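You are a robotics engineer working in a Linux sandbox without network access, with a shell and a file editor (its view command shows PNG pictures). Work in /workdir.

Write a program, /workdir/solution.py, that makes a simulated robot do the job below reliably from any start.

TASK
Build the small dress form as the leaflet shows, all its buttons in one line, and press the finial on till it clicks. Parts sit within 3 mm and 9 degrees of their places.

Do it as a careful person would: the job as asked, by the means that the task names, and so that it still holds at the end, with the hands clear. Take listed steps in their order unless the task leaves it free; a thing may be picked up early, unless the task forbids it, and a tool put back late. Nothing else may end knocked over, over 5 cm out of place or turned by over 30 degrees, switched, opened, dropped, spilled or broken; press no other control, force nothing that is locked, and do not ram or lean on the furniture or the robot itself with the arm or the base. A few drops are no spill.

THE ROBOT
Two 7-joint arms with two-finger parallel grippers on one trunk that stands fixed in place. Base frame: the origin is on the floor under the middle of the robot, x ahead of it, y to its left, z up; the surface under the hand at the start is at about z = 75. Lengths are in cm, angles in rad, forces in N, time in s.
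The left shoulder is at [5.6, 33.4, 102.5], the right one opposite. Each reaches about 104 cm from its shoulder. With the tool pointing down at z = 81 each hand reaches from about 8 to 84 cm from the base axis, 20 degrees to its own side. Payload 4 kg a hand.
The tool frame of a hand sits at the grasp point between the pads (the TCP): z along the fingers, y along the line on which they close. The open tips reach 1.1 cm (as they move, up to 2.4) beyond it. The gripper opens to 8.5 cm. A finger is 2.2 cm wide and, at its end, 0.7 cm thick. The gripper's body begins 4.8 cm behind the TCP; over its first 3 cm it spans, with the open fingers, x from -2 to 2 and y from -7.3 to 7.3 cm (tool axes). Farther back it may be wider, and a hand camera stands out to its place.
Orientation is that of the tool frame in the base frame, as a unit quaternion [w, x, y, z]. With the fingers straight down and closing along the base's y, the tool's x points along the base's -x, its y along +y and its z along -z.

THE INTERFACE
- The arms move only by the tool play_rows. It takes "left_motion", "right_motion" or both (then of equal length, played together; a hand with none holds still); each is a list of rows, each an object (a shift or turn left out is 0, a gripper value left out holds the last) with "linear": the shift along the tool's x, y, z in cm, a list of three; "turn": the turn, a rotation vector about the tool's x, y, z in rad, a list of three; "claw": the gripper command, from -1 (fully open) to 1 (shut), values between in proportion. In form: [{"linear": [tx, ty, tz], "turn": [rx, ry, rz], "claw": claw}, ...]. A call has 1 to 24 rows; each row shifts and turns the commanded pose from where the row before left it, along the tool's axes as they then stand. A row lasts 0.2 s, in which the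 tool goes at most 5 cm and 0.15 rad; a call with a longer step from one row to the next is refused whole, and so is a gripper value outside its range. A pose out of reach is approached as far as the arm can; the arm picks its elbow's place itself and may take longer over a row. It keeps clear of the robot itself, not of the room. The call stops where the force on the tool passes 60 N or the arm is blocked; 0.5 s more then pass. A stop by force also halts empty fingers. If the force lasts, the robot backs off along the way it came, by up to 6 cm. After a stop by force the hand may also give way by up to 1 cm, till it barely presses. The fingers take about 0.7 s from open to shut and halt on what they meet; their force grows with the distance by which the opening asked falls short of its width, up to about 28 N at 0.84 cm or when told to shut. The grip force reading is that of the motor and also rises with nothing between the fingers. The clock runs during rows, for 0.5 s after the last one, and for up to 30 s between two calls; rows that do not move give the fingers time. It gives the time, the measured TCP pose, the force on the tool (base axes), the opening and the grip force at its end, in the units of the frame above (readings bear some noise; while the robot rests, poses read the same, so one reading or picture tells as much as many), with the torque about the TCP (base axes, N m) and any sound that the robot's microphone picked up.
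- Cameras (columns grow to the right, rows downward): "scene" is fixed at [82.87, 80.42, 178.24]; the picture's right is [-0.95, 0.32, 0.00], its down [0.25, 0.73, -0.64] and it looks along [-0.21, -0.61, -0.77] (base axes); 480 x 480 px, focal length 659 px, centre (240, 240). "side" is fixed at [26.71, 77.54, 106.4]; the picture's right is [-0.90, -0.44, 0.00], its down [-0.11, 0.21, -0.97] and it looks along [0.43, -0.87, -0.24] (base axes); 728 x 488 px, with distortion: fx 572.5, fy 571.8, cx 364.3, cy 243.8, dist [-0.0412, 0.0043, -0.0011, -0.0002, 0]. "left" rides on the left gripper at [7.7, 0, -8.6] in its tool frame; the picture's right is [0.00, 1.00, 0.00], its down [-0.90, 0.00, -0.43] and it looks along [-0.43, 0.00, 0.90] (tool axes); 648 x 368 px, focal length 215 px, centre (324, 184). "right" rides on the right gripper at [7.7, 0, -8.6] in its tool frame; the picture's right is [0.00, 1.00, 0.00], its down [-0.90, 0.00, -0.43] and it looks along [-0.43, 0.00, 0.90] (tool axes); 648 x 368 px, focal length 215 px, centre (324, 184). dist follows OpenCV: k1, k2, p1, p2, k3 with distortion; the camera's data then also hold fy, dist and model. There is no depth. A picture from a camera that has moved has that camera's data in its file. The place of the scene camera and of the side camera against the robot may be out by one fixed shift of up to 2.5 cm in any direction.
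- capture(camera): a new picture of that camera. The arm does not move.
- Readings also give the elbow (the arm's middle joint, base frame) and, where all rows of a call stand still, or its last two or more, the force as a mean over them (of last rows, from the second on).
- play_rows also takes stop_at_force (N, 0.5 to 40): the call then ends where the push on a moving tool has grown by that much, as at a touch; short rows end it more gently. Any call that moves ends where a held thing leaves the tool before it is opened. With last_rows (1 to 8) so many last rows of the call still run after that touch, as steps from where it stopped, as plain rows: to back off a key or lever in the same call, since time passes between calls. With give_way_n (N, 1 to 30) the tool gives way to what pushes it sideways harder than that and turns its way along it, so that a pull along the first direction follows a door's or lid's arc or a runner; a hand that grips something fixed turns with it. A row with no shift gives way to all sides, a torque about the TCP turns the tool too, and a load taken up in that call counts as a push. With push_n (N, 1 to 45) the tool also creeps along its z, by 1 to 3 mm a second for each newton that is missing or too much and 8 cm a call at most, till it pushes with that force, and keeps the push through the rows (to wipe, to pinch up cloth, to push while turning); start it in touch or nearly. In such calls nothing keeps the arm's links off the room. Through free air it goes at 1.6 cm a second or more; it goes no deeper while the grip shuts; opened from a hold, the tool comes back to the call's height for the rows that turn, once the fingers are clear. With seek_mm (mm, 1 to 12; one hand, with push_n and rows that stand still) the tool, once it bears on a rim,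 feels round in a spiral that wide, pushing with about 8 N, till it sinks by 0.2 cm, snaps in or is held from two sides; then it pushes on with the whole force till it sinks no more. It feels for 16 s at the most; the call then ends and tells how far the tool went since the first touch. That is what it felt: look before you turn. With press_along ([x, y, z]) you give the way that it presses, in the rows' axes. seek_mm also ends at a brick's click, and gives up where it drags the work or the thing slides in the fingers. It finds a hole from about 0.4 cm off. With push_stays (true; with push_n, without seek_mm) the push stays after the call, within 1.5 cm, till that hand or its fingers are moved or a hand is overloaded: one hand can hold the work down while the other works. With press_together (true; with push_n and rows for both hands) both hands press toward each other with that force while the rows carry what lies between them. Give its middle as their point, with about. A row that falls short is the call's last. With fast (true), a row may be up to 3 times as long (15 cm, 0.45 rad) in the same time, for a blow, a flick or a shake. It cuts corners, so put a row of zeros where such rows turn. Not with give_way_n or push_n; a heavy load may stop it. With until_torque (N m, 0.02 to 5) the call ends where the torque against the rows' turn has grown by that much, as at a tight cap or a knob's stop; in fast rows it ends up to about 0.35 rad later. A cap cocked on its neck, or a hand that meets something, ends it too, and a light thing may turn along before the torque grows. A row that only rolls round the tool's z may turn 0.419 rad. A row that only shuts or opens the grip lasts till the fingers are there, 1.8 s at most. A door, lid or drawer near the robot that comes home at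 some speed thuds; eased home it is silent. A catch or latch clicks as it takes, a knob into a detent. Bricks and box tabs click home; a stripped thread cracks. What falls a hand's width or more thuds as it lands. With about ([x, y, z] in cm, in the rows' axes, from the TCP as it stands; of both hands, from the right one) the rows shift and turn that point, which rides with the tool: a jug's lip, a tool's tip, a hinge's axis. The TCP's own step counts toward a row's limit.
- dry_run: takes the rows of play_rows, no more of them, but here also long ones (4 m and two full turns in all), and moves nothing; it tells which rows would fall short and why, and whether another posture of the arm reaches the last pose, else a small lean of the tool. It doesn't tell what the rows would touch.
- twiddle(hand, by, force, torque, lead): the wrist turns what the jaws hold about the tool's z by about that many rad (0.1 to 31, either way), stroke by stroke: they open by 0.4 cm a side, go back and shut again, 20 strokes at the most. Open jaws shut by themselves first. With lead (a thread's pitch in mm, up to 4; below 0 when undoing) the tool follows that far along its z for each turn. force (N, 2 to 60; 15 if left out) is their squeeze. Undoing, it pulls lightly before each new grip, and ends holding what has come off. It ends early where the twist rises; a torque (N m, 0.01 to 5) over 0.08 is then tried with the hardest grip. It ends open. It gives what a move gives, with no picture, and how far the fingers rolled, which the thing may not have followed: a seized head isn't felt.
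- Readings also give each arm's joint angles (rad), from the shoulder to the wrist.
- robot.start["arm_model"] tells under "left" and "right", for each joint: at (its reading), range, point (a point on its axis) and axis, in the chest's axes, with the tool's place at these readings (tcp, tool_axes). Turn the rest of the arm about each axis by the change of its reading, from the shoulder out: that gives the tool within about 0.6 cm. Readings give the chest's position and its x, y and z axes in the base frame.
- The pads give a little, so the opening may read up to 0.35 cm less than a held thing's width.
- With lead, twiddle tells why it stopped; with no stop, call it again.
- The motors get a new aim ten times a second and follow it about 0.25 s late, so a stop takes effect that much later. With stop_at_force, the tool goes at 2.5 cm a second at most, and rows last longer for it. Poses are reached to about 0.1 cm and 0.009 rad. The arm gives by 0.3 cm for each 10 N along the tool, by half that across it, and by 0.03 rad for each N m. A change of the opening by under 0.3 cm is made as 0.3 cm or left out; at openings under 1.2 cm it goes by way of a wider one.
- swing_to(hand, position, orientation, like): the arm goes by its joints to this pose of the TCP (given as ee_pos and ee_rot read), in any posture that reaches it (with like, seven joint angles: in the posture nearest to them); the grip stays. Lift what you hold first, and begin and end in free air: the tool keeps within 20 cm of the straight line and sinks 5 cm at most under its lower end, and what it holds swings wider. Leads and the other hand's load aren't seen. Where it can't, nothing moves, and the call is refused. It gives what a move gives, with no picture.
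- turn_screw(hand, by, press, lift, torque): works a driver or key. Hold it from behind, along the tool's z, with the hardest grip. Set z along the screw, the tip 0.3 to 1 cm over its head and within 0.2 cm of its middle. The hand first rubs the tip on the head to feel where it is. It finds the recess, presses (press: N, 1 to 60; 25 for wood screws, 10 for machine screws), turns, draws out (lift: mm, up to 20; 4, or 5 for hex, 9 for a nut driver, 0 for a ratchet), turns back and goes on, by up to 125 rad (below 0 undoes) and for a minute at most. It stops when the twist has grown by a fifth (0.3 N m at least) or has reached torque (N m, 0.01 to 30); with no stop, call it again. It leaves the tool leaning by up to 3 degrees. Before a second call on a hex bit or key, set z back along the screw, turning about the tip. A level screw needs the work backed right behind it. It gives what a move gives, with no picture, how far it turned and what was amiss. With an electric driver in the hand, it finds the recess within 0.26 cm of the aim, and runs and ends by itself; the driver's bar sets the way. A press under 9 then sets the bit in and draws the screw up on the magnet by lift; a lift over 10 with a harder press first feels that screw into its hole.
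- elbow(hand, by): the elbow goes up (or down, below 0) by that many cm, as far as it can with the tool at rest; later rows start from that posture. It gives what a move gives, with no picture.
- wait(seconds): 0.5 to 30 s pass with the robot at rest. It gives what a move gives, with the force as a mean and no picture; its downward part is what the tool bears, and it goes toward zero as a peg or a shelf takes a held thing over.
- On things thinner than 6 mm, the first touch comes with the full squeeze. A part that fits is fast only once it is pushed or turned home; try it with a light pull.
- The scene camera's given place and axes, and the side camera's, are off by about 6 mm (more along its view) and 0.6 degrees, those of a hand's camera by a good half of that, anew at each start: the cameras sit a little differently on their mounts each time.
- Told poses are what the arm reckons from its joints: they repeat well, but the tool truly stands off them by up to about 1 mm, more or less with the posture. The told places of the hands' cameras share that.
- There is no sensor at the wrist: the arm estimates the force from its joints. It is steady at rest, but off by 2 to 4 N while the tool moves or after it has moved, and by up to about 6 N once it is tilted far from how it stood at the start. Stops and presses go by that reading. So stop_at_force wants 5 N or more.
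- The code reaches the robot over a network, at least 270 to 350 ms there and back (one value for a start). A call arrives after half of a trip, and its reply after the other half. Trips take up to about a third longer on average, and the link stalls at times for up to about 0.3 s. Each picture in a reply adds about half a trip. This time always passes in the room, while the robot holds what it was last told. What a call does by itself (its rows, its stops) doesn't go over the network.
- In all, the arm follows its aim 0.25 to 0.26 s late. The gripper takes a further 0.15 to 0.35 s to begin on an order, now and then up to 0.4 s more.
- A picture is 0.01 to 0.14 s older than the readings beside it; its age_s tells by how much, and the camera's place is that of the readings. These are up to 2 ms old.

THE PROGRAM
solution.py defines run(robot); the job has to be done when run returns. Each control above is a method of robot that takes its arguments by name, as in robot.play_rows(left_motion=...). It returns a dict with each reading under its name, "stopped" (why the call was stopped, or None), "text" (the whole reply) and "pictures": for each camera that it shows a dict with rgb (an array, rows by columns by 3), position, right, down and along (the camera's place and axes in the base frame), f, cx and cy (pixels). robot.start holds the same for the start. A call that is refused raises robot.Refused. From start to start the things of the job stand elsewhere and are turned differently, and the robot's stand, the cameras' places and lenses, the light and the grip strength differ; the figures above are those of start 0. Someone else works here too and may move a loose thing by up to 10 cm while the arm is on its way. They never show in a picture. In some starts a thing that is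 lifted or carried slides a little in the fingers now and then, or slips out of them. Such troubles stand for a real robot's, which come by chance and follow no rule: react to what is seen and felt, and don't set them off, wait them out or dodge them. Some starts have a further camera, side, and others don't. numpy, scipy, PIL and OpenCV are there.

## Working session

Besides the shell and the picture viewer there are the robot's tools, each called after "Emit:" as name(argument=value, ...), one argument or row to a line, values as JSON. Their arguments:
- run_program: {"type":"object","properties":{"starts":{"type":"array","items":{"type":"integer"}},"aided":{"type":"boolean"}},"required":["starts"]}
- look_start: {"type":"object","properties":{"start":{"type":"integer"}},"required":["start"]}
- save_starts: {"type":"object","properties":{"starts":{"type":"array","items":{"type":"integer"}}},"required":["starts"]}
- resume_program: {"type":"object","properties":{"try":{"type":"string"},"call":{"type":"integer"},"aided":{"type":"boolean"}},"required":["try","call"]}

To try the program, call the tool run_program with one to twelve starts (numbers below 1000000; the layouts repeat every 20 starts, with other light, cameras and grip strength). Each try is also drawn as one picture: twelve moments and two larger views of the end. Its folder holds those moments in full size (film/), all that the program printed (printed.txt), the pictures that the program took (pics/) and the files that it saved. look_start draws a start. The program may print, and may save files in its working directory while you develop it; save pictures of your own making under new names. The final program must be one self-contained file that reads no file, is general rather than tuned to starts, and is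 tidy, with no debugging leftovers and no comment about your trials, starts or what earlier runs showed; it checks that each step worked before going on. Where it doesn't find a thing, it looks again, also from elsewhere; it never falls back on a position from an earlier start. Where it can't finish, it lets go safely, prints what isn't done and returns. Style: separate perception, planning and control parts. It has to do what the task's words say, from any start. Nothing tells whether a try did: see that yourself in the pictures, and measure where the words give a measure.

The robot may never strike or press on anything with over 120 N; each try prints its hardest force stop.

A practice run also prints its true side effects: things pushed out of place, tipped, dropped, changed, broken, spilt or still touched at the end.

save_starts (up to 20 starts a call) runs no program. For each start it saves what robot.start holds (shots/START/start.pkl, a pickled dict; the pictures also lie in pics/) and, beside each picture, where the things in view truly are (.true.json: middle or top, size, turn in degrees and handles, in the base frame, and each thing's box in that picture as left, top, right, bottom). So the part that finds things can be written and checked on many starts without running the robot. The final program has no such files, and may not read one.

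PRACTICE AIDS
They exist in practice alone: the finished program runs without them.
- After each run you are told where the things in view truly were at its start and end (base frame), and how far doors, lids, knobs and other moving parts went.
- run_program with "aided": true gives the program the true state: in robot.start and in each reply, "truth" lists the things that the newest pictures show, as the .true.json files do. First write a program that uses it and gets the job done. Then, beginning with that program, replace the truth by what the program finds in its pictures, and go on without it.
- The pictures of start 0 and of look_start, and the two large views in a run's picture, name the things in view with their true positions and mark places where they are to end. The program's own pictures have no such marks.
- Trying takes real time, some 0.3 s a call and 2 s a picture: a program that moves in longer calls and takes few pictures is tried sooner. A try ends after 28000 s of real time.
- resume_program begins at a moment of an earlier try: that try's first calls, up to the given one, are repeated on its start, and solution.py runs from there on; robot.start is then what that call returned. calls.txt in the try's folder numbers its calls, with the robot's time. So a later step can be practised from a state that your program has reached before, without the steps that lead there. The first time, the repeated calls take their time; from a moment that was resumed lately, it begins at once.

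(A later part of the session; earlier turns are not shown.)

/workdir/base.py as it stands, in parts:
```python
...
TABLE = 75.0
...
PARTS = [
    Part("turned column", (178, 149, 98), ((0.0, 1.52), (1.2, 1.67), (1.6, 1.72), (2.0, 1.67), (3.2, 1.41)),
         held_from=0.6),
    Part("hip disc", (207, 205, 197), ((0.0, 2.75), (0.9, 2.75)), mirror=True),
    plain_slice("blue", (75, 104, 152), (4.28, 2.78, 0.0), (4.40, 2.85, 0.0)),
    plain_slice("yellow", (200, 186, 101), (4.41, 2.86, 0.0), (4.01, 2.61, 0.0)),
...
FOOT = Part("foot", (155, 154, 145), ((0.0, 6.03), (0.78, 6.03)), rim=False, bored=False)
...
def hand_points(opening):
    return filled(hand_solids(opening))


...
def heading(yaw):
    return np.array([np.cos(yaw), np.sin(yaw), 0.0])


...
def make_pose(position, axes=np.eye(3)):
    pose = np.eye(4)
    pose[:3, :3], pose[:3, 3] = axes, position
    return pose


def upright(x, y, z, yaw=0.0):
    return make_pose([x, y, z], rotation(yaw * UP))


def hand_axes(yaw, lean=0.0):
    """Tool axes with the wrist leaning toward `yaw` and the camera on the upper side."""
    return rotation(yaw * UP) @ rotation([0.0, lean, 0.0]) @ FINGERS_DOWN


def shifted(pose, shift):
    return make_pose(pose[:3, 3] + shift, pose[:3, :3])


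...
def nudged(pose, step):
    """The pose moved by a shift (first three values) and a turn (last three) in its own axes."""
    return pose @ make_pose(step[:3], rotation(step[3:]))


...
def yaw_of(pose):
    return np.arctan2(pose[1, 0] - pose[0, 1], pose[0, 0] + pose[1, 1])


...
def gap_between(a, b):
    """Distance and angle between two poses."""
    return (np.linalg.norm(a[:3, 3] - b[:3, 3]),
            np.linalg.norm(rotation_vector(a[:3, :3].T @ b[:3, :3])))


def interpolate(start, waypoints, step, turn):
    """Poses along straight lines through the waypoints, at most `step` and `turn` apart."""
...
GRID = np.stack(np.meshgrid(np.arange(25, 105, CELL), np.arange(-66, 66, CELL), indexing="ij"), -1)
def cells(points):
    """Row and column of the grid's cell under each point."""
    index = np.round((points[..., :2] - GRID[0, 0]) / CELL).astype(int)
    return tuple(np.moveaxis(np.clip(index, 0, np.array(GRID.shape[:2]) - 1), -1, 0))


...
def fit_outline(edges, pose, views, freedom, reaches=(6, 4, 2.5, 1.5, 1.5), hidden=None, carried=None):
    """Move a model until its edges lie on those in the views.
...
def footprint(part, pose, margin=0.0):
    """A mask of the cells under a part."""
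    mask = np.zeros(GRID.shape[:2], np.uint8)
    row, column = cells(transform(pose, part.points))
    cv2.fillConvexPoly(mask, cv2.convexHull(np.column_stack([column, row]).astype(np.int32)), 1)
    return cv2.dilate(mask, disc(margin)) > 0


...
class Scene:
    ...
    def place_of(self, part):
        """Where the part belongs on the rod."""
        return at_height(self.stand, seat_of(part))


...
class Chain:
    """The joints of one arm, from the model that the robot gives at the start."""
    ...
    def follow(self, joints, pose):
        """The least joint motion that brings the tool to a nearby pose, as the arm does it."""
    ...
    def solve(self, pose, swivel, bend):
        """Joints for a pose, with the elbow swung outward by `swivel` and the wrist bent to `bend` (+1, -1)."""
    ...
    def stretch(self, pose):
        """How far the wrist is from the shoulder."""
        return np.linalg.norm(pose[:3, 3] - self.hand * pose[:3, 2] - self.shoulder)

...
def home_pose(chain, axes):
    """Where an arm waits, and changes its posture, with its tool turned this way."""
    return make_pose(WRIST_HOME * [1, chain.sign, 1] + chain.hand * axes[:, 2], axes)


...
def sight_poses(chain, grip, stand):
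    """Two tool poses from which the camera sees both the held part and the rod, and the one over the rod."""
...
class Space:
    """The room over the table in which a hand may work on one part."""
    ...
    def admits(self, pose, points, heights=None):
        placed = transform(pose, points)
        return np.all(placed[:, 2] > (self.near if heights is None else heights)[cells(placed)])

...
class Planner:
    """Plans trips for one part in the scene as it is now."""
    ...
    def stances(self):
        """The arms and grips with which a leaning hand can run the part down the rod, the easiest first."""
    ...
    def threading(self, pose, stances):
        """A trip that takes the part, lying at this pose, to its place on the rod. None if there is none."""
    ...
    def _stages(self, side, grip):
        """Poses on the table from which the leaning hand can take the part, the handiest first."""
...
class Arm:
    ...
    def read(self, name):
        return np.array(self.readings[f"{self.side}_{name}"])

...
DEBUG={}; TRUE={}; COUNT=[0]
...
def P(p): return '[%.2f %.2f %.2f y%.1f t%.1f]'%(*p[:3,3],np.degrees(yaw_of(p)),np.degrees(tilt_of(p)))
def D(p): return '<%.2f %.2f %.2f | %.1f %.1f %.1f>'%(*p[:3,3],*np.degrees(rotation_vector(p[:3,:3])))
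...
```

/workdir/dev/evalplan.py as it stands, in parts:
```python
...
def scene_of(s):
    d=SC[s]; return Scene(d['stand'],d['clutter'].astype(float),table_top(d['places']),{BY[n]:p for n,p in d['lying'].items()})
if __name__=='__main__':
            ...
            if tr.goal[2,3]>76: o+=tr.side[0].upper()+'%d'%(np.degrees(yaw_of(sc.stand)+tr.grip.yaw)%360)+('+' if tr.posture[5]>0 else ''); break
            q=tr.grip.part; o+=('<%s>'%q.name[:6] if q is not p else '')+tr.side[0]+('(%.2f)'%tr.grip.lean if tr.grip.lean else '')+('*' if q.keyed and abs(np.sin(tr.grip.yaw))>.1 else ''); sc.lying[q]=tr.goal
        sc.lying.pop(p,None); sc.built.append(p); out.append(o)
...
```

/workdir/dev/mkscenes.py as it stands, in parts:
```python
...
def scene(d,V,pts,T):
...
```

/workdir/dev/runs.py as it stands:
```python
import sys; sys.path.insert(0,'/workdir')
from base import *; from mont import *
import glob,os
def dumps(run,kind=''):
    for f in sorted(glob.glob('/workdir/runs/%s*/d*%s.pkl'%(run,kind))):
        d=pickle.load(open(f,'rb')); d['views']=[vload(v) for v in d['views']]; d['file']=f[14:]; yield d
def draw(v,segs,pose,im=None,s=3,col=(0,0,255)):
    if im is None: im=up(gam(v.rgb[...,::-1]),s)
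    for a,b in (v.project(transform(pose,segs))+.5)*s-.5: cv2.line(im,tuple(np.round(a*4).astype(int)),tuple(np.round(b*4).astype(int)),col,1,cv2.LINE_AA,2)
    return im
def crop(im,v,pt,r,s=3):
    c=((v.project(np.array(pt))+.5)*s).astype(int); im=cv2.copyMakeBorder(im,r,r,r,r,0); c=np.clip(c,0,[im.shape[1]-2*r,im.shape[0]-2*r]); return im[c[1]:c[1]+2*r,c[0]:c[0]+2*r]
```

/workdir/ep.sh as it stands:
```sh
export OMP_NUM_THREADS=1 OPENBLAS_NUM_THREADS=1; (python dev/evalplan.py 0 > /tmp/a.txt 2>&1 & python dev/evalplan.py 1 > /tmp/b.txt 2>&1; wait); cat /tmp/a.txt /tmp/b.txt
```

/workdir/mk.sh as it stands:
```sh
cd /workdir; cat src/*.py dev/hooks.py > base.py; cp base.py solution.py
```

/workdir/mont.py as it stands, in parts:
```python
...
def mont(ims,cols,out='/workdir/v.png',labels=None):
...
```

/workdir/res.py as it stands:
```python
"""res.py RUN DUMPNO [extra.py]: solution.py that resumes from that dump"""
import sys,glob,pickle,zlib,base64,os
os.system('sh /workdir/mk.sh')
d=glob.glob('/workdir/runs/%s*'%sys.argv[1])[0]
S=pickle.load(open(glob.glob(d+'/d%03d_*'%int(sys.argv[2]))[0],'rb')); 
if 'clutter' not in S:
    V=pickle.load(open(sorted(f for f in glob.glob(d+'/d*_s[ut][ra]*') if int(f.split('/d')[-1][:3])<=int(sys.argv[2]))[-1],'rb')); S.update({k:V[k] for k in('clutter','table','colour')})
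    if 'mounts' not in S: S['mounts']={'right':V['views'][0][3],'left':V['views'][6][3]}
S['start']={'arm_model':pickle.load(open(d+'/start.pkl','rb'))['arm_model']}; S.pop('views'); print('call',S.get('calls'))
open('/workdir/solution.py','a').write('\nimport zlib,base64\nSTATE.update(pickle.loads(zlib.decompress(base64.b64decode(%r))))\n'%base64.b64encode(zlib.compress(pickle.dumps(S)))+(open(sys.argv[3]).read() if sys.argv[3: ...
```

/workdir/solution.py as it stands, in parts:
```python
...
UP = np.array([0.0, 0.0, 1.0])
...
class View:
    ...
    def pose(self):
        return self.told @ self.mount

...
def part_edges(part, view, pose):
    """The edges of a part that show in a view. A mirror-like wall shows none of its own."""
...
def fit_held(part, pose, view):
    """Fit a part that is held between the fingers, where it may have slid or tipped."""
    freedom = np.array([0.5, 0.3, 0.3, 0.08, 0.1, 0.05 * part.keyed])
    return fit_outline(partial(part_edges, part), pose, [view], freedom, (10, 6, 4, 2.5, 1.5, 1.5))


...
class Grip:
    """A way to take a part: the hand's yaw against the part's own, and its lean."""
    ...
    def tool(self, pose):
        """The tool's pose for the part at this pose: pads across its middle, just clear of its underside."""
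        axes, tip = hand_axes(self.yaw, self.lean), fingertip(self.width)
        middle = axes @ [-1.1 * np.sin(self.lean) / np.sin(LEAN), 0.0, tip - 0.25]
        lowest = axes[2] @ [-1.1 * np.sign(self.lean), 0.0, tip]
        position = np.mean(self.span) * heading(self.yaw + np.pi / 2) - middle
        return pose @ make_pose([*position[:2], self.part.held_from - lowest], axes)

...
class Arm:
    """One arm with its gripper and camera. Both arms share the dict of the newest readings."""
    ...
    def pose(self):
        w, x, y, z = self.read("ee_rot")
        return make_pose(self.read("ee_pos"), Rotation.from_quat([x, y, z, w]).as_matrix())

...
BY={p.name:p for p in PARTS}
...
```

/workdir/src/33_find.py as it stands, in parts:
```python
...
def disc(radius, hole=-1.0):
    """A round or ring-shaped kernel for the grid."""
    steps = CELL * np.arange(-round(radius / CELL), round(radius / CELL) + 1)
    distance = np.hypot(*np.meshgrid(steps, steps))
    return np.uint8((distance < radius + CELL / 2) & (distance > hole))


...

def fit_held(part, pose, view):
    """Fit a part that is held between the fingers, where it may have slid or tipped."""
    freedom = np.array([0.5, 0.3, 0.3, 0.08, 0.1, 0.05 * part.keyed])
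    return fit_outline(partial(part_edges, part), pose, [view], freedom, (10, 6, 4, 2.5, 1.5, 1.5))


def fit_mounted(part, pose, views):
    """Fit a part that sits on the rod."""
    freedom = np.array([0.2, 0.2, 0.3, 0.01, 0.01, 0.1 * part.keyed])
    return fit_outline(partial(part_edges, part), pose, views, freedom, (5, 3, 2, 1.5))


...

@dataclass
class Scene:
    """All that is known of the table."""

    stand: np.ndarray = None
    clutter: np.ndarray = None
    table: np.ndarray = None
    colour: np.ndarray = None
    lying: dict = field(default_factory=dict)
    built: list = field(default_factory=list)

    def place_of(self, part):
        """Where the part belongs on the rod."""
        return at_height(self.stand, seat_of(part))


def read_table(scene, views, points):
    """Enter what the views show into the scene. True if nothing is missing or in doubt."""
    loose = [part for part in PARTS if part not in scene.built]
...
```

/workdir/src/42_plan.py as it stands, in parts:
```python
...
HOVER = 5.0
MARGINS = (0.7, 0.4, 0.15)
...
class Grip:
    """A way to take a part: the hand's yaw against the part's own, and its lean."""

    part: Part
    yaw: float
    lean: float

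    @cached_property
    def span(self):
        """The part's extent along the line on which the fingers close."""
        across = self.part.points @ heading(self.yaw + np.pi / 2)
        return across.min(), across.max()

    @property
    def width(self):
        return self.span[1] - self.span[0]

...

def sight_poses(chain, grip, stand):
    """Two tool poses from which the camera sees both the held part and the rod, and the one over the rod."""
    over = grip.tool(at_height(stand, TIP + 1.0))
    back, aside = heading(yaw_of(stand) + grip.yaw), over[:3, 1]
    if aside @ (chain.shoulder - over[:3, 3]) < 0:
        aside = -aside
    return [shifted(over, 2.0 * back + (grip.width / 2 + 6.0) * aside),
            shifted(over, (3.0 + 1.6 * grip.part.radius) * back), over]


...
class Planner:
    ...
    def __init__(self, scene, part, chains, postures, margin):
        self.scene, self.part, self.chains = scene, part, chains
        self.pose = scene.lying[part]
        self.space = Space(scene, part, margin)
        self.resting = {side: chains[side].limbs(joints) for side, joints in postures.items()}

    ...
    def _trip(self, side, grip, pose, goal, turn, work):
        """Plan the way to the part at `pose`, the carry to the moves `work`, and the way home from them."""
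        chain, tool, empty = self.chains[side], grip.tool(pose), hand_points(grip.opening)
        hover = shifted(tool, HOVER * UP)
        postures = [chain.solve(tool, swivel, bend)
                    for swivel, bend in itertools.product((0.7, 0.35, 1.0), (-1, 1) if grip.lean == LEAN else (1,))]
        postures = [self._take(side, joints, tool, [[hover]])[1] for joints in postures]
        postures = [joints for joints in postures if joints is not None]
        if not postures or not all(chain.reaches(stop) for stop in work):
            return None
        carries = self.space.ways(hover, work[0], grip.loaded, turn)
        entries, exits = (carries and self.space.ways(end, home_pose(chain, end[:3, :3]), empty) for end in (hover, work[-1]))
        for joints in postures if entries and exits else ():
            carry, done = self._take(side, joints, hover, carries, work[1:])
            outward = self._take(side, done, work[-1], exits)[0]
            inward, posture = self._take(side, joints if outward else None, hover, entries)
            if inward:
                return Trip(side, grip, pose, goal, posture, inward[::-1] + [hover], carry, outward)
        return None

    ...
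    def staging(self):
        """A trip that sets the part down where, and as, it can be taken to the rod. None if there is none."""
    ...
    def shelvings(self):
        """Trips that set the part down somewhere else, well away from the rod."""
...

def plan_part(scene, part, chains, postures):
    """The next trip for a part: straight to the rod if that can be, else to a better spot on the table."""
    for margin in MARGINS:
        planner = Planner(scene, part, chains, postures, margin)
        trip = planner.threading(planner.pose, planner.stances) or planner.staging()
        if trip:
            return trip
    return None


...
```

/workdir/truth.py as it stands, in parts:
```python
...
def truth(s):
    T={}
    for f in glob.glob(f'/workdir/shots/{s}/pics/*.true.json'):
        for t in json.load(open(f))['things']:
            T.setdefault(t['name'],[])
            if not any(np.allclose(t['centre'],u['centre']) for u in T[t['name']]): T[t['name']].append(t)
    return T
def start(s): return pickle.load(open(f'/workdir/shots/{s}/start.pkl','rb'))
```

View /workdir/runs/012_start0/film.png

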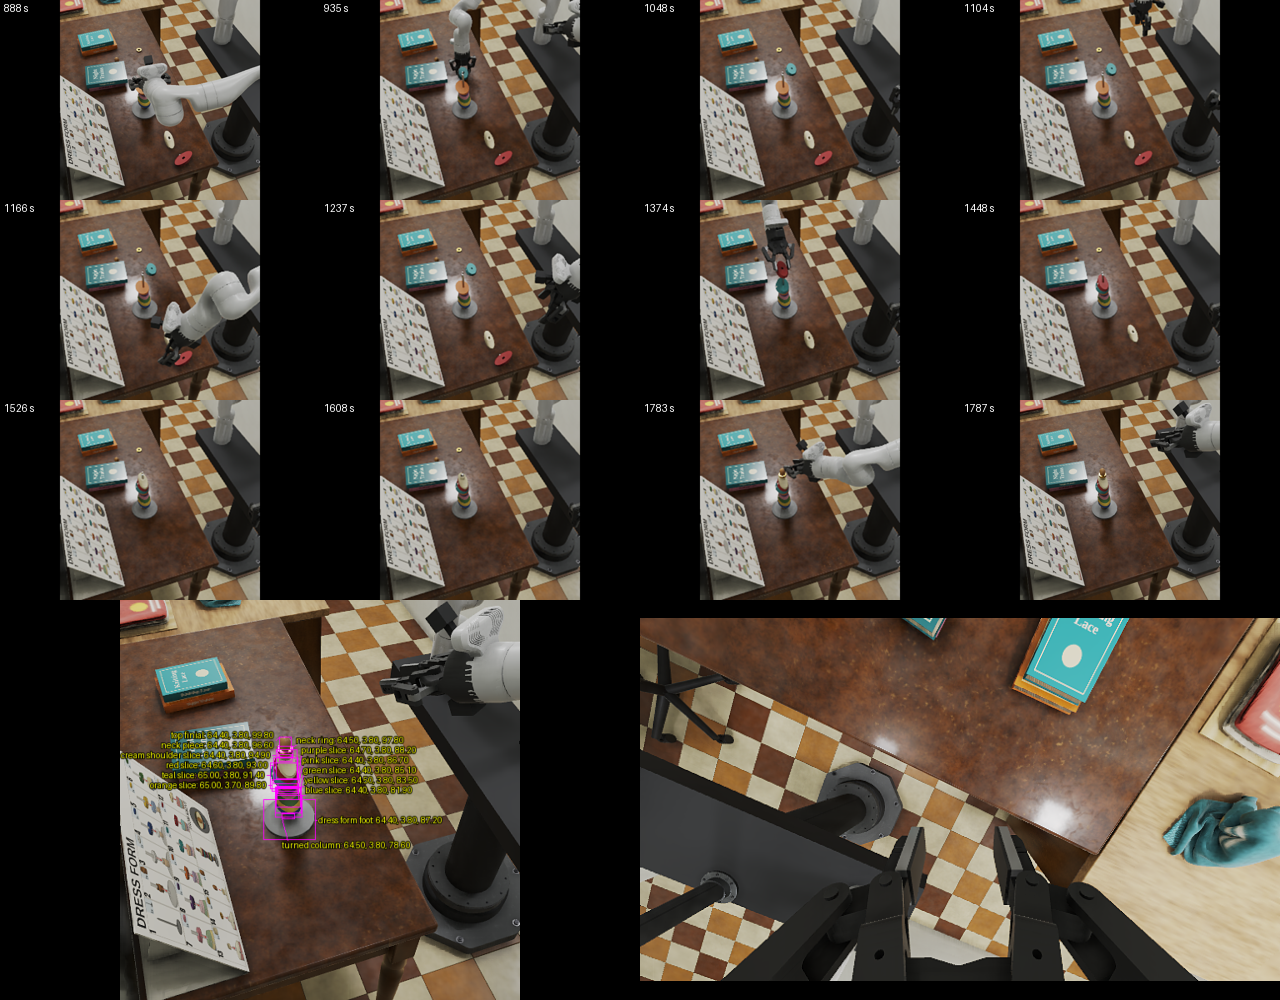

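```bash
cd /workdir
python - <<'EOF'
from dev.runs import *
ims=[]
for d in dumps('012','aim'):
    p=BY[d['part']]
    if p.name[:4] not in('neck','fini'): continue
    g=Grip(p,*d['grip'])
    for v in d['views']:
        f=fit_held(p,v.tool@np.linalg.inv(g.tool(np.eye(4))),v)
        ims.append(crop(draw(v,part_edges(p,v,f.pose),f.pose,s=4),v,f.pose[:3,3]+UP*.7,160,4))
mont(ims,4)
EOF
```

```text
(no output)
```

View /workdir/v.png

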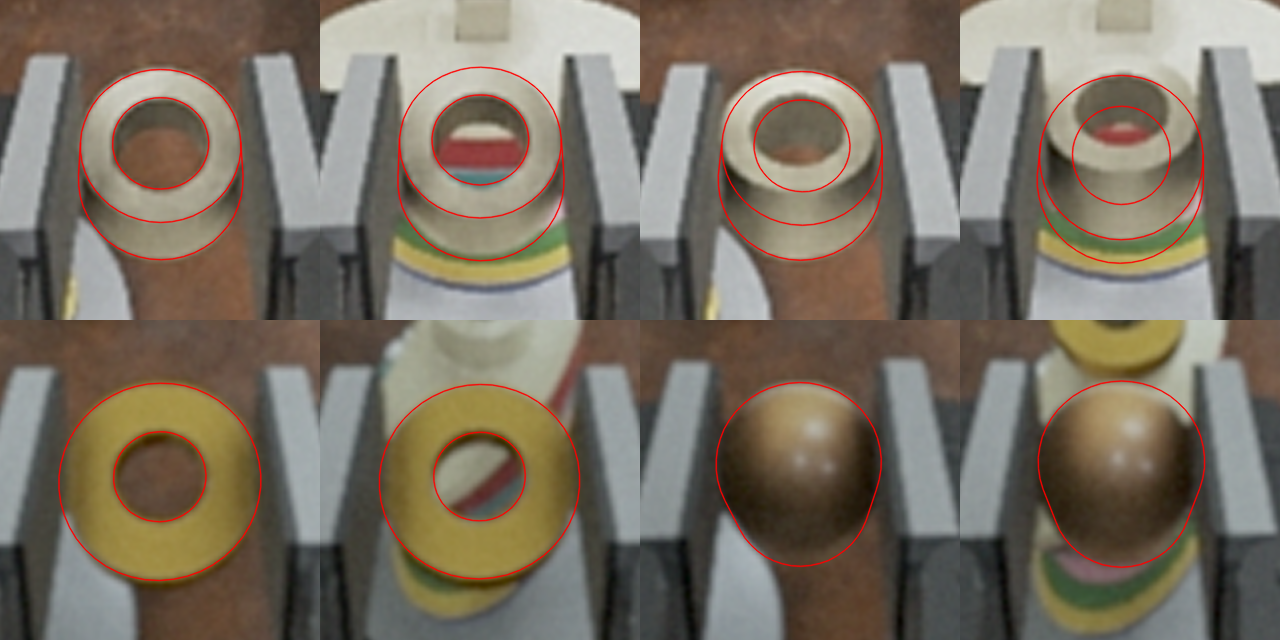

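```bash
cd /workdir && cat > dev/showplan.py <<'EOF'
from dev.evalplan import *
def top(sc,s=2,extra=()):
    im=np.zeros(GRID.shape[:2]+(3,),np.uint8)+40; im[sc.table]=70; h=sc.clutter; im[h>TABLE]=np.clip(90+(h[h>TABLE]-75)*8,0,255)[:,None]*np.array([1,.8,.6])
    im[footprint(FOOT,sc.stand)]=150
    for p,q in list(sc.lying.items())+[(p,sc.stand) for p in sc.built]: im[footprint(p,q)]=p.colour[::-1]
    for t in np.linspace(-8,8,60): im[cells(sc.stand[:3,3]+t*heading(yaw_of(sc.stand)))]=(0,0,255)
    for pts in extra: im[cells(pts)]=(0,255,0)
    return up(im[::-1,::-1],s)
EOF
python - <<'EOF'
from dev.showplan import *
mont([top(scene_of(s),1.4) for s in (44,46,13,45)],2,labels=[44,46,13,45])
s=44; S=start(s%20); C={k:Chain(S,k) for k in('left','right')}; sc=scene_of(s); p=PARTS[2]; sc.built=PARTS[:2]
for side in C:
  for yaw in(0,np.pi):
    for lean in (1.03,1.2,1.35):
      g=Grip(p,yaw,lean); t=g.tool(sc.place_of(p)); sp=Space(sc,p,.15)
      print(side,round(np.degrees(yaw_of(sc.stand)+yaw)),lean,round(C[side].stretch(t),1),sp.admits(t,hand_points(g.opening),sp.beside_rod),[C[side].solve(t,sw,b) is not None for b in(1,-1) for sw in(.35,.7,1.)])
print(C['left'].shoulder,C['left'].upper,C['left'].fore,C['left'].hand,C['left'].low,C['left'].high)
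for s in range(20): T=truth(s); f=T['dress form foot'][0]; print(s,f['centre'][:2],f['yaw']%180,end=' | ')
EOF
```

```text
left 40 1.03 89.7 False [False, False, False, False, False, False]
left 40 1.2 91.6 False [False, False, False, False, False, False]
left 40 1.35 93.0 False [False, False, False, False, False, False]
left 220 1.03 73.2 True [True, True, True, True, True, True]
left 220 1.2 73.7 True [False, False, False, False, False, False]
left 220 1.35 74.5 True [False, False, False, False, False, False]
right 40 1.03 97.1 False [False, False, False, False, False, False]
right 40 1.2 99.9 False [False, False, False, False, False, False]
right 40 1.35 101.9 False [False, False, False, False, False, False]
right 220 1.03 45.6 True [False, False, True, True, True, True]
right 220 1.2 44.0 True [False, True, False, True, True, True]
right 220 1.35 43.8 True [True, True, True, True, True, True]
[  6.01  33.   102.49] 42.071426501888666 31.428075767117946 30.95000401563277 [-2.9  -2.05 -2.9   0.13 -2.9  -1.94 -2.93] [2.9  2.05 2.9  2.43 2.9  1.94 2.93]
0 [64.3, 3.8] 87.0 | 1 [67.1, 6.2] 5.0 | 2 [55.8, 2.0] 3.0 | 3 [63.8, -1.5] 166.0 | 4 [71.7, -7.2] 40.0 | 5 [65.9, 8.6] 80.0 | 6 [71.8, -9.6] 91.0 | 7 [51.8, -0.5] 172.0 | 8 [68.6, 7.0] 89.0 | 9 [64.7, 0.8] 86.0 | 10 [66.8, 12.0] 156.0 | 11 [67.6, 10.2] 175.0 | 12 [67.1, -7.6] 109.0 | 13 [64.1, -3.3] 167.0 | 14 [69.8, 3.7] 87.0 | 15 [57.9, 0.1] 0.0 | 16 [60.6, 3.8] 103.0 | 17 [73.1, 7.0] 104.0 | 18 [65.3, -0.5] 72.0 | 19 [64.3, 6.8] 97.0 | 
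```

View /workdir/v.png

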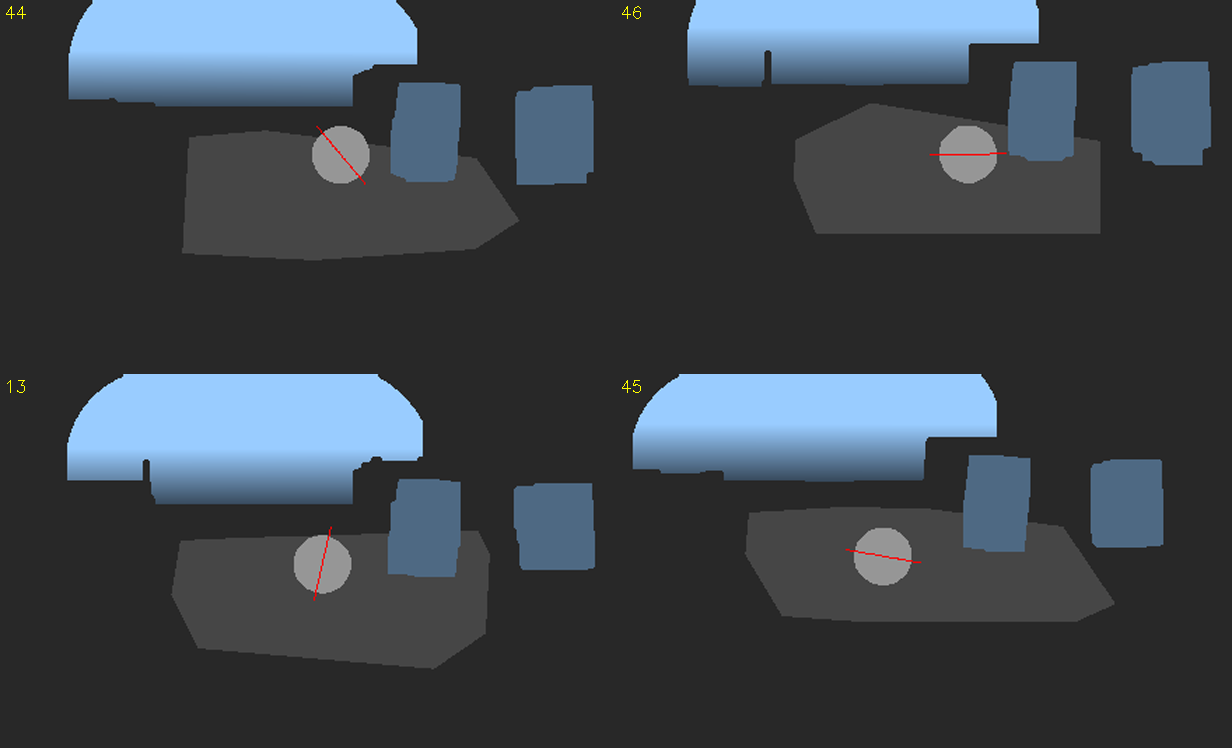

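```bash
cd /workdir && sed -i "s/table_top(d\['places'\]),{/table_top(d['places']),None,{/" dev/evalplan.py && python - <<'EOF'
from dev.showplan import *
import base
mont([top(scene_of(s),1.4) for s in (44,46,13,45)],2,labels=[44,46,13,45])
s=44; S=start(s%20); C={k:Chain(S,k) for k in('left','right')}; sc=scene_of(s); p=PARTS[2]; sc.built=PARTS[:2]
Q={k:C[k].solve(home_pose(C[k],hand_axes(3.*C[k].sign)),.7,1) for k in C}
pl=Planner(sc,p,C,Q,.7); print([(s,g.yaw) for s,g in pl.stances],len(pl.upright_grips))
side,g=pl.stances[0]; ch=C[side]
for st in itertools.islice(pl._stages(side,g),5):
    tool=g.tool(st); aside,behind,over=sight_poses(ch,g,sc.stand); print(P(st),pl.threading(st,[(side,g)]) is not None)
    for sw in(.35,.7,1.,1.3):
        q=ch.solve(tool,sw,-1); o=[]
        for w in interpolate(tool,[shifted(tool,5*UP),aside,behind,over,g.tool(sc.place_of(p))],7,.2):
            if q is None: o.append('X'); break
            q=ch.follow(q,w)
            if q is not None: o.append('%.2f/%.2f'%(q[5],q[3]))
        print(' ',sw,*o)
EOF
```

```text
[('right', 3.141592653589793)] 8
[62.50 24.00 75.00 y40.0 t0.0] False
  0.35 -0.56/1.54 -0.54/1.67 -0.50/1.78 -0.42/1.86 -0.31/1.90 -0.18/1.90 -0.15/1.96 -0.09/1.99 -0.07/1.86 -0.02/1.71 -0.18/1.78 -0.32/1.81 -0.44/1.81
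  0.7 -0.70/1.53 -0.68/1.67 -0.61/1.77 -0.52/1.85 -0.38/1.89 -0.22/1.90 -0.17/1.96 -0.10/1.98 -0.07/1.86 -0.03/1.71 -0.19/1.78 -0.33/1.81 -0.43/1.81
  1.0 -0.84/1.52 -0.82/1.66 -0.77/1.77 -0.68/1.84 -0.54/1.89 -0.35/1.90 -0.26/1.95 -0.14/1.98 -0.11/1.86 -0.04/1.71 -0.29/1.77 -0.43/1.81 -0.51/1.81
  1.3 -0.98/1.52 -0.98/1.66 -0.96/1.77 -0.90/1.84 -0.81/1.89 -0.69/1.89 -0.60/1.95 -0.48/1.98 -0.48/1.85 -0.49/1.71 -0.49/1.77 -0.55/1.81 -0.60/1.81
[61.00 22.50 75.00 y11.4 t0.0] False
  0.35 -0.96/1.35 -0.85/1.59 -0.73/1.77 -0.58/1.88 -0.40/1.92 -0.18/1.90 -0.15/1.96 -0.09/1.99 -0.07/1.86 -0.02/1.71 -0.18/1.78 -0.32/1.81 -0.43/1.81
  0.7 -1.18/1.34 -1.09/1.58 -0.96/1.76 -0.77/1.87 -0.53/1.92 -0.24/1.90 -0.18/1.96 -0.10/1.98 -0.08/1.86 -0.03/1.71 -0.21/1.78 -0.35/1.81 -0.45/1.81
  1.0 -1.36/1.34 -1.29/1.58 -1.17/1.75 -1.00/1.86 -0.76/1.91 -0.44/1.89 -0.33/1.95 -0.19/1.98 -0.15/1.86 -0.07/1.71 -0.41/1.77 -0.51/1.81 -0.57/1.81
  1.3 -1.50/1.33 -1.47/1.57 -1.37/1.75 -1.23/1.86 -1.04/1.91 -0.82/1.89 -0.74/1.95 -0.65/1.98 -0.65/1.85 -0.65/1.71 -0.63/1.77 -0.65/1.80 -0.66/1.80
[67.00 21.00 75.00 y11.4 t0.0] False
  0.35 -0.87/1.26 -0.77/1.51 -0.67/1.70 -0.54/1.83 -0.38/1.89 -0.19/1.90 -0.15/1.96 -0.09/1.99 -0.07/1.86 -0.02/1.71 -0.18/1.78 -0.32/1.81 -0.43/1.81
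  0.7 -1.08/1.25 -1.00/1.50 -0.89/1.69 -0.73/1.82 -0.51/1.89 -0.24/1.90 -0.19/1.96 -0.11/1.98 -0.08/1.86 -0.03/1.71 -0.21/1.78 -0.35/1.81 -0.45/1.81
  1.0 -1.24/1.25 -1.19/1.50 -1.09/1.68 -0.94/1.81 -0.73/1.88 -0.44/1.89 -0.33/1.95 -0.19/1.98 -0.15/1.86 -0.07/1.71 -0.41/1.77 -0.51/1.81 -0.57/1.81
  1.3 -1.38/1.24 -1.36/1.50 -1.28/1.68 -1.17/1.81 -1.00/1.88 -0.81/1.89 -0.73/1.95 -0.64/1.98 -0.64/1.85 -0.64/1.71 -0.62/1.77 -0.64/1.81 -0.66/1.80
[61.00 25.50 75.00 y68.6 t0.0] False
  0.35 -0.31/1.42 -0.37/1.59 -0.39/1.72 -0.38/1.82 -0.33/1.88 -0.25/1.91 -0.27/1.96 -0.27/1.99 -0.18/1.86 -0.07/1.71 -0.44/1.79 -0.57/1.83 -0.70/1.83
  0.7 -0.15/1.41 -0.24/1.58 -0.29/1.71 -0.29/1.81 -0.25/1.87 -0.18/1.90 -0.16/1.96 -0.10/1.99 -0.07/1.86 -0.03/1.71 -0.20/1.78 -0.35/1.81 -0.48/1.82
  1.0 -0.16/1.41 -0.27/1.57 -0.34/1.70 -0.37/1.80 -0.36/1.86 -0.29/1.90 -0.22/1.95 -0.12/1.98 -0.09/1.86 -0.04/1.71 -0.24/1.78 -0.39/1.81 -0.48/1.81
  1.3 -0.32/1.41 -0.49/1.57 -0.61/1.70 -0.69/1.80 -0.75/1.86 -0.77/1.89 -0.69/1.95 -0.60/1.98 -0.60/1.85 -0.60/1.71 -0.58/1.77 -0.62/1.81 -0.64/1.80
[59.50 25.50 75.00 y97.3 t0.0] False
  0.35 -0.83/0.96 -0.58/1.30 -0.35/1.54 -0.15/1.72 -0.27/1.84 -0.24/1.91 -0.26/1.96 -0.25/1.99 -0.16/1.86 -0.06/1.71 -0.41/1.79 -0.55/1.83 -0.68/1.83
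  0.7 -0.70/0.96 -0.41/1.30 -0.15/1.54 0.08/1.71 0.28/1.83 0.39/1.89 0.29/1.95 0.16/1.98 0.13/1.85 0.05/1.71 0.34/1.77 0.47/1.80 0.54/1.80
  1.0 X
  1.3 -0.67/0.95 -0.37/1.29 -0.12/1.54 0.06/1.71 X
```

View /workdir/v.png

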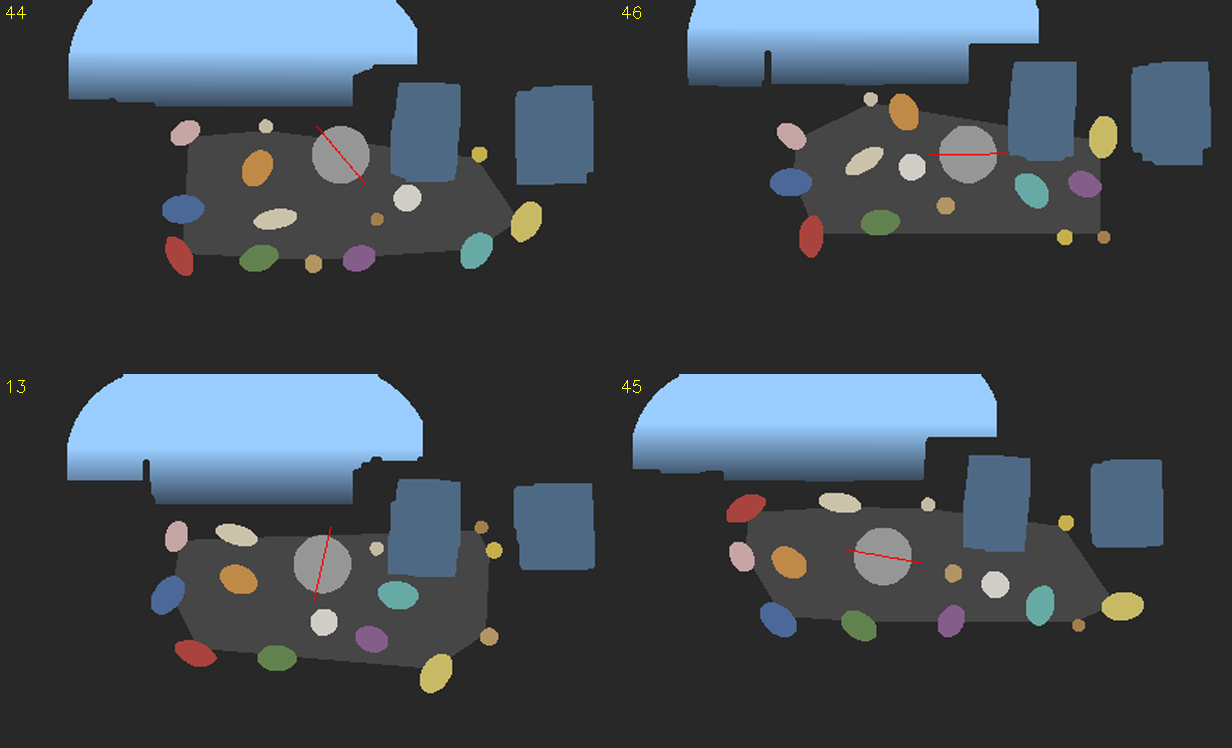

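```bash
cd /workdir && python - <<'EOF'
p='src/42_plan.py'; s=open(p).read()
s=s.replace("itertools.product((0.7, 0.35, 1.0), (-1, 1)","itertools.product((0.7, 0.35, 1.0, 1.3), (-1, 1)")
s=s.replace('''def sight_poses(''','''@dataclass
class Nudge(Grip):
    """Not a grip: the fingertips, a little apart, stand behind the part to slide it toward `course`."""

    course: float
    opening = 1.4

    def tool(self, pose):
        axes, forward = hand_axes(self.yaw, self.lean), heading(self.course)
        points = hand_points(self.opening) @ axes.T
        lift = 0.5 - points[:, 2].min()
        front = np.max(points[points[:, 2] + lift < self.part.height + 0.3] @ forward)
        back = np.min(self.part.points @ forward) - 0.6
        middle = self.part.points.mean(0) @ heading(self.course + np.pi / 2) * heading(self.course + np.pi / 2)
        return pose @ make_pose(middle + (back - front) * forward + lift * UP, axes)


def sight_poses(''')
a=s.index("def plan_part(")
s=s[:a].rstrip('\n')+'''

    def nudging(self):
        """A trip that slides the part out of a tight spot to where the fingers fit round it."""
        on_table = cv2.dilate(np.uint8(self.scene.table), disc(4.0))
        courses = sorted(np.arange(24) * np.pi / 12, key=lambda course: abs(np.sin(2 * course)))
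        for length, course in itertools.product((3.0, 5.0, 8.0, 11.0), courses):
            way = [nudged(self.pose, [*step * heading(course), 0, 0, 0]) for step in np.arange(0.0, length + 0.1)]
            if not on_table[cells(way[-1][:3, 3])] or not all(self.space.admits(pose, self.part.points) for pose in way[1:]):
                continue
            there = replace(self.scene, lying={**self.scene.lying, self.part: way[-1]})
            if not Planner(there, self.part, self.chains, self.postures, MARGINS[0]).upright_grips:
                continue
            for lean, side, yaw in itertools.product((0.0, 0.25, 0.5), self.chains, (course, course + np.pi)):
                nudge = Nudge(self.part, yaw, lean, course)
                start, end = nudge.tool(way[0]), nudge.tool(way[-1])
                if all(self.space.admits(nudge.tool(pose), hand_points(nudge.opening)) for pose in way):
                    work = [shifted(start, HOVER * UP), start, end, shifted(end, HOVER * UP)]
                    trip = self._trip(side, nudge, self.pose, way[-1], 0.0, work)
                    if trip:
                        return trip
        return None


def plan_part(scene, part, chains, postures):
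    """The next trip for a part: straight to the rod if that can be, else to a better spot on the table."""
    roomy, snug, tight = (Planner(scene, part, chains, postures, margin) for margin in MARGINS)
    return (roomy.direct() or snug.direct() or roomy.staging() or snug.staging() or snug.nudging()
            or tight.direct() or tight.staging() or tight.nudging())


def plan_clearing(scene, other, part, chains, postures):
    """A trip that moves another part aside, to a spot from which it does not hinder this one."""
    for margin in MARGINS:
        for trip in itertools.islice(Planner(scene, other, chains, postures, margin).shelvings(), 3):
            if plan_part(replace(scene, lying={**scene.lying, other: trip.goal}), part, chains, postures):
                return trip
    return None


def plan_trip(scene, part, chains, postures):
    """The next trip of the job. Parts that are in the way, or that the growing form would shut in, go first."""
    def distances(pose):
        return {other: np.linalg.norm((there - pose)[:2, 3]) for other, there in scene.lying.items() if other is not part}

    grown = replace(scene, built=scene.built + [part])
    shut_in = [other for other, distance in distances(scene.stand).items()
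               if distance < 17 and not Planner(grown, other, chains, postures, MARGINS[0]).upright_grips]
    neighbours = [other for other, _ in sorted(distances(scene.lying[part]).items(), key=itemgetter(1))[:3]]
    for other in shut_in + [part] + neighbours:
        trip = plan_part(scene, part, chains, postures) if other is part else plan_clearing(scene, other, part, chains, postures)
        if trip:
            return trip
    return None
'''
s=s.replace("self.scene, self.part, self.chains = scene, part, chains","self.scene, self.part, self.chains, self.postures = scene, part, chains, postures")
s=s.replace('''    @cached_property
    def upright_grips''','''    def direct(self):
        return self.threading(self.pose, self.stances)

    @cached_property
    def upright_grips''')
open(p,'w').write(s)

p='src/33_find.py'; s=open(p).read()
a=s.index("def fit_held("); b=s.index("def fit_mounted(")
s=s[:a]+'''def fit_held(part, expected, yaw, views):
    """Fit a part, in the tool's frame, that is gripped at this yaw. It counts as shifted only on clear evidence."""
    twist = upright(0.0, 0.0, 0.0, 0.0 if part.keyed else yaw)

    def fit(step, freedom):
        return fit_outline(partial(part_edges, part), nudged(expected @ twist, step), views, np.array(freedom),
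                           (8, 5, 3, 2, 1.5, 1.5), carried=[view.tool for view in views])

    firm = fit(np.zeros(6), [0.15, 0.08, 0.05, 0.01, 0.015, 0.02 * part.keyed])
    steps = [[slide, 0, 0, 0, pitch, 0] for slide, pitch in ((0, 0), (0, 0.3), (0, -0.3), (0.7, 0), (-0.7, 0))]
    loose = max((fit(step, [0.4, 0.2, 0.25, 0.08, 0.1, 0.05 * part.keyed]) for step in steps), key=lambda fit: fit.match)
    DEBUG['held']=(round(float(firm.match),2),round(float(loose.match),2))  #DBG
    best = loose if loose.match > firm.match + 0.08 else firm
    return replace(best, pose=best.pose @ twist.T)


'''+s[b:]
open(p,'w').write(s)
p='dev/evalplan.py'; s=open(p).read()
s=s.replace("+tr.side[0]+('(%.2f)'","+tr.side[0]+('PUSH%.0f'%gap_between(tr.source,tr.goal)[0] if isinstance(tr.grip,Nudge) else '')+('(%.2f)'")
open(p,'w').write(s)
EOF
sh mk.sh; python - <<'EOF'
from dev.runs import *
for r in('009','012'):
  for d in dumps(r,'aim'):
    p=BY[d['part']]; g=Grip(p,*d['grip']); T=g.tool(np.eye(4)); o=[]
    for V in (d['views'][:1],d['views'][1:],d['views']):
        f=fit_held(p,np.linalg.inv(T),g.yaw,V); o+=[D(T@f.pose),DEBUG['held']]
    print(p.name[:8],*o)
EOF
sh ep.sh
```

```text
turned c <-0.00 -0.04 0.03 | -0.2 0.6 -0.0> (0.86, 0.88) <0.09 -0.00 0.04 | 0.4 -0.4 -0.0> (0.97, 0.93) <0.11 0.04 0.16 | 0.9 -0.4 0.0> (0.82, 0.91)
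turned c <0.01 -0.05 0.04 | -0.1 0.5 -0.0> (0.88, 0.88) <0.13 0.04 0.19 | 0.8 -0.8 0.0> (0.81, 0.94) <0.01 -0.04 0.06 | -0.2 0.6 0.0> (0.83, 0.9)
hip disc <0.04 -0.06 0.01 | -0.2 -0.1 0.0> (1.0, 0.99) <0.05 -0.07 0.03 | -0.4 -0.0 -0.0> (1.0, 1.0) <0.04 -0.07 0.02 | -0.4 -0.1 -0.0> (0.99, 1.0)
blue sli <-0.05 0.03 0.01 | -0.0 0.1 -0.0> (0.97, 0.97) <-0.06 0.05 0.03 | -0.1 -0.1 -0.2> (0.96, 0.97) <-0.05 0.04 0.02 | -0.1 0.1 0.0> (0.94, 0.94)
blue sli <-0.05 0.03 0.01 | -0.0 0.1 -0.1> (0.95, 0.96) <-0.03 0.06 -0.00 | -0.0 -0.1 -0.5> (0.95, 0.95) <-0.05 0.03 0.02 | -0.1 0.1 -0.1> (0.95, 0.94)
yellow s <0.01 0.03 -0.07 | -0.1 0.8 0.7> (0.8, 0.87) <0.04 0.07 -0.06 | -0.1 1.2 0.6> (0.82, 0.87) <0.02 0.06 -0.06 | -0.1 0.9 0.8> (0.76, 0.82)
green sl <0.06 0.06 -0.04 | -0.1 -0.2 0.1> (0.93, 0.96) <0.10 0.07 0.01 | -0.1 -0.2 0.0> (0.97, 0.97) <0.09 0.05 -0.03 | -0.2 0.0 -0.4> (0.78, 0.76)
pink sli <0.06 0.06 0.02 | -0.0 0.7 0.3> (0.89, 0.94) <0.06 0.06 0.04 | -0.0 0.5 0.4> (0.92, 0.94) <0.06 0.07 0.05 | 0.1 0.7 0.6> (0.93, 0.95)
purple s <-0.01 0.04 0.01 | -0.0 -0.2 -0.3> (0.97, 0.96) <0.01 0.09 0.01 | -0.1 -0.1 -0.1> (0.97, 0.97) <0.00 0.07 0.00 | -0.1 -0.0 -0.1> (0.86, 0.85)
purple s <-0.02 0.06 -0.01 | -0.1 -0.0 -0.3> (0.94, 0.96) <-0.07 0.01 -0.00 | 0.0 0.1 -0.1> (0.97, 0.97) <-0.03 0.05 -0.03 | -0.1 0.4 -0.6> (0.87, 0.81)
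orange s <-0.06 -0.06 0.04 | -0.0 0.7 -0.3> (0.95, 0.98) <-0.00 -0.06 0.07 | -0.1 1.0 -0.5> (0.91, 0.9) <-0.04 -0.06 0.05 | -0.1 0.8 -0.4> (0.84, 0.87)
teal sli <0.13 -0.13 -0.31 | 7.3 0.5 0.4> (0.46, 0.9) <0.11 -0.12 -0.24 | 7.5 2.8 0.2> (0.46, 0.84) <0.13 -0.13 -0.33 | 7.1 0.2 0.4> (0.47, 0.88)
red slic <-0.00 -0.03 -0.14 | 4.3 0.3 -0.5> (0.64, 0.82) <-0.01 -0.05 -0.12 | 4.3 -0.0 -0.4> (0.61, 0.82) <0.00 -0.04 -0.13 | 4.4 -0.0 -0.5> (0.66, 0.84)
shoulder <-0.04 0.02 0.01 | 0.0 -0.5 0.2> (0.94, 0.98) <-0.05 0.04 0.02 | -0.0 -0.4 0.2> (0.98, 0.98) <-0.05 0.03 0.02 | 0.1 -0.4 0.2> (0.97, 0.98)
neck pie <0.05 -0.06 0.02 | 0.2 0.1 0.0> (0.93, 0.96) <0.05 -0.06 0.01 | 0.3 0.0 0.0> (0.92, 0.75) <0.05 -0.05 0.02 | 0.3 0.1 0.0> (0.92, 0.9)
neck pie <0.06 0.02 0.03 | 18.5 0.2 0.0> (0.51, 0.98) <0.04 0.02 -0.04 | 19.1 0.2 0.0> (0.23, 0.94) <0.05 0.02 0.01 | 18.7 0.1 0.0> (0.49, 0.96)
neck rin <-0.03 -0.05 0.00 | 0.1 -0.1 -0.0> (0.96, 0.96) <-0.00 -0.05 -0.00 | 0.1 -0.1 0.0> (0.87, 0.94) <-0.02 -0.06 0.01 | 0.0 0.1 0.0> (0.83, 0.87)
finial <-0.30 -0.19 0.10 | -7.1 12.9 -0.1> (0.62, 0.78) <0.01 0.03 -0.01 | -0.5 -0.4 -0.1> (0.59, 0.77) <0.00 0.00 0.00 | 0.0 -0.0 0.0> (0.6, 0.67)
40 1.4s l(0.50)R207 R176 lR267 rR267 lR267 l(0.25)R267 R267 L87 rR267 R267+ lR267 R176 L117 R176
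42 0.8s L92+ R183 lR183 L183+ lR183 l(0.25)R183+ L183 R183+ R183 R183+ R183 R183+ L183+ R183
44 1.7s R190 rL160 lR220+ r(0.25)R220+ lR220+ l(0.25)R220+ rR220+ l(0.25)R220+ rR220+ R220+ lR220+ L160 rL160 L160
46 0.4s L150 R240 L91 rPUSH3(0.25)*r*R271 R271 l(0.25)R271 r(-0.25)R271+ r(0.75)R271 r(0.25)R271 lR271 l(0.25)R271 L150+ L150 L150
48 0.6s L149 R208+ lL89 l(0.50)L89 lL89 l(0.25)R269 R269+ l(0.25)<should>l(0.50)l(0.25)*L89 rL89 lR269 lR269 r(0.50)R208+ L149 R208+
13 0.8s L167 R167 <neck p>r(0.25)lR167+ L167+ rR167 lR167 r(0.25)R167 lR167+ rPUSH3r(-0.25)*R167 lR167+ lR167 L167 R167 r(0.25)R167
35 0.7s L180 R180 lR180 rR180 lR180 l*R180 r*R180 l(-0.25)R180 R180 lR180 lR180+ r(0.25)R180 L180+ L150
39 1.0s L97 R216+ L97+ R277 lL97 l(0.25)L97 l(0.50)*L97 l(0.50)L97 rL97 L97 lL97 L126 R247 R187
41 0.7s R214+ R185 <neck p>l(0.25)lR185 rR185 lR185 l(0.50)R185 rR185 lR185 r(0.25)*R185 lR185 lR185 R185 rR185 L185
43 2.4s R166 L166 lR166+ rR166 L166 lR166 rR166 lR166 r(0.75)*R166 lR166+ lR166+ r(0.50)L196 L136+ L166
45 1.0s L199 R199 lR260+ rR260 L80+ l*R260 rR260 lR260 rR260 lR260 l(0.25)*R260 r(0.50)R199 L109+ L109
47 1.0s r(0.25)L202 R172 lR172+ rR172+ lR172 lR172+ r(0.25)R172 l(0.50)R172+ L172+ lR172+ lR172+ L82 L202 L172
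49 1.1s l(0.50)R176 R176 R266+ rR266+ L86+ lR266 rR266 lR266 rR266 lR266 l(0.75)*R266 L115 r(-0.25)R176 L115+
31 0.8s L205 R205 lR175 rR175 R175 lR175 lR175 rR175 rR175 lR175+ lR175 R205+ R205 L175
37 0.6s L163 lL163 l(0.25)L104 l(0.75)*L104 lL104 l(0.25)L104 L104 lL104 rL104 lL104 L104 R223+ L163 L163
```

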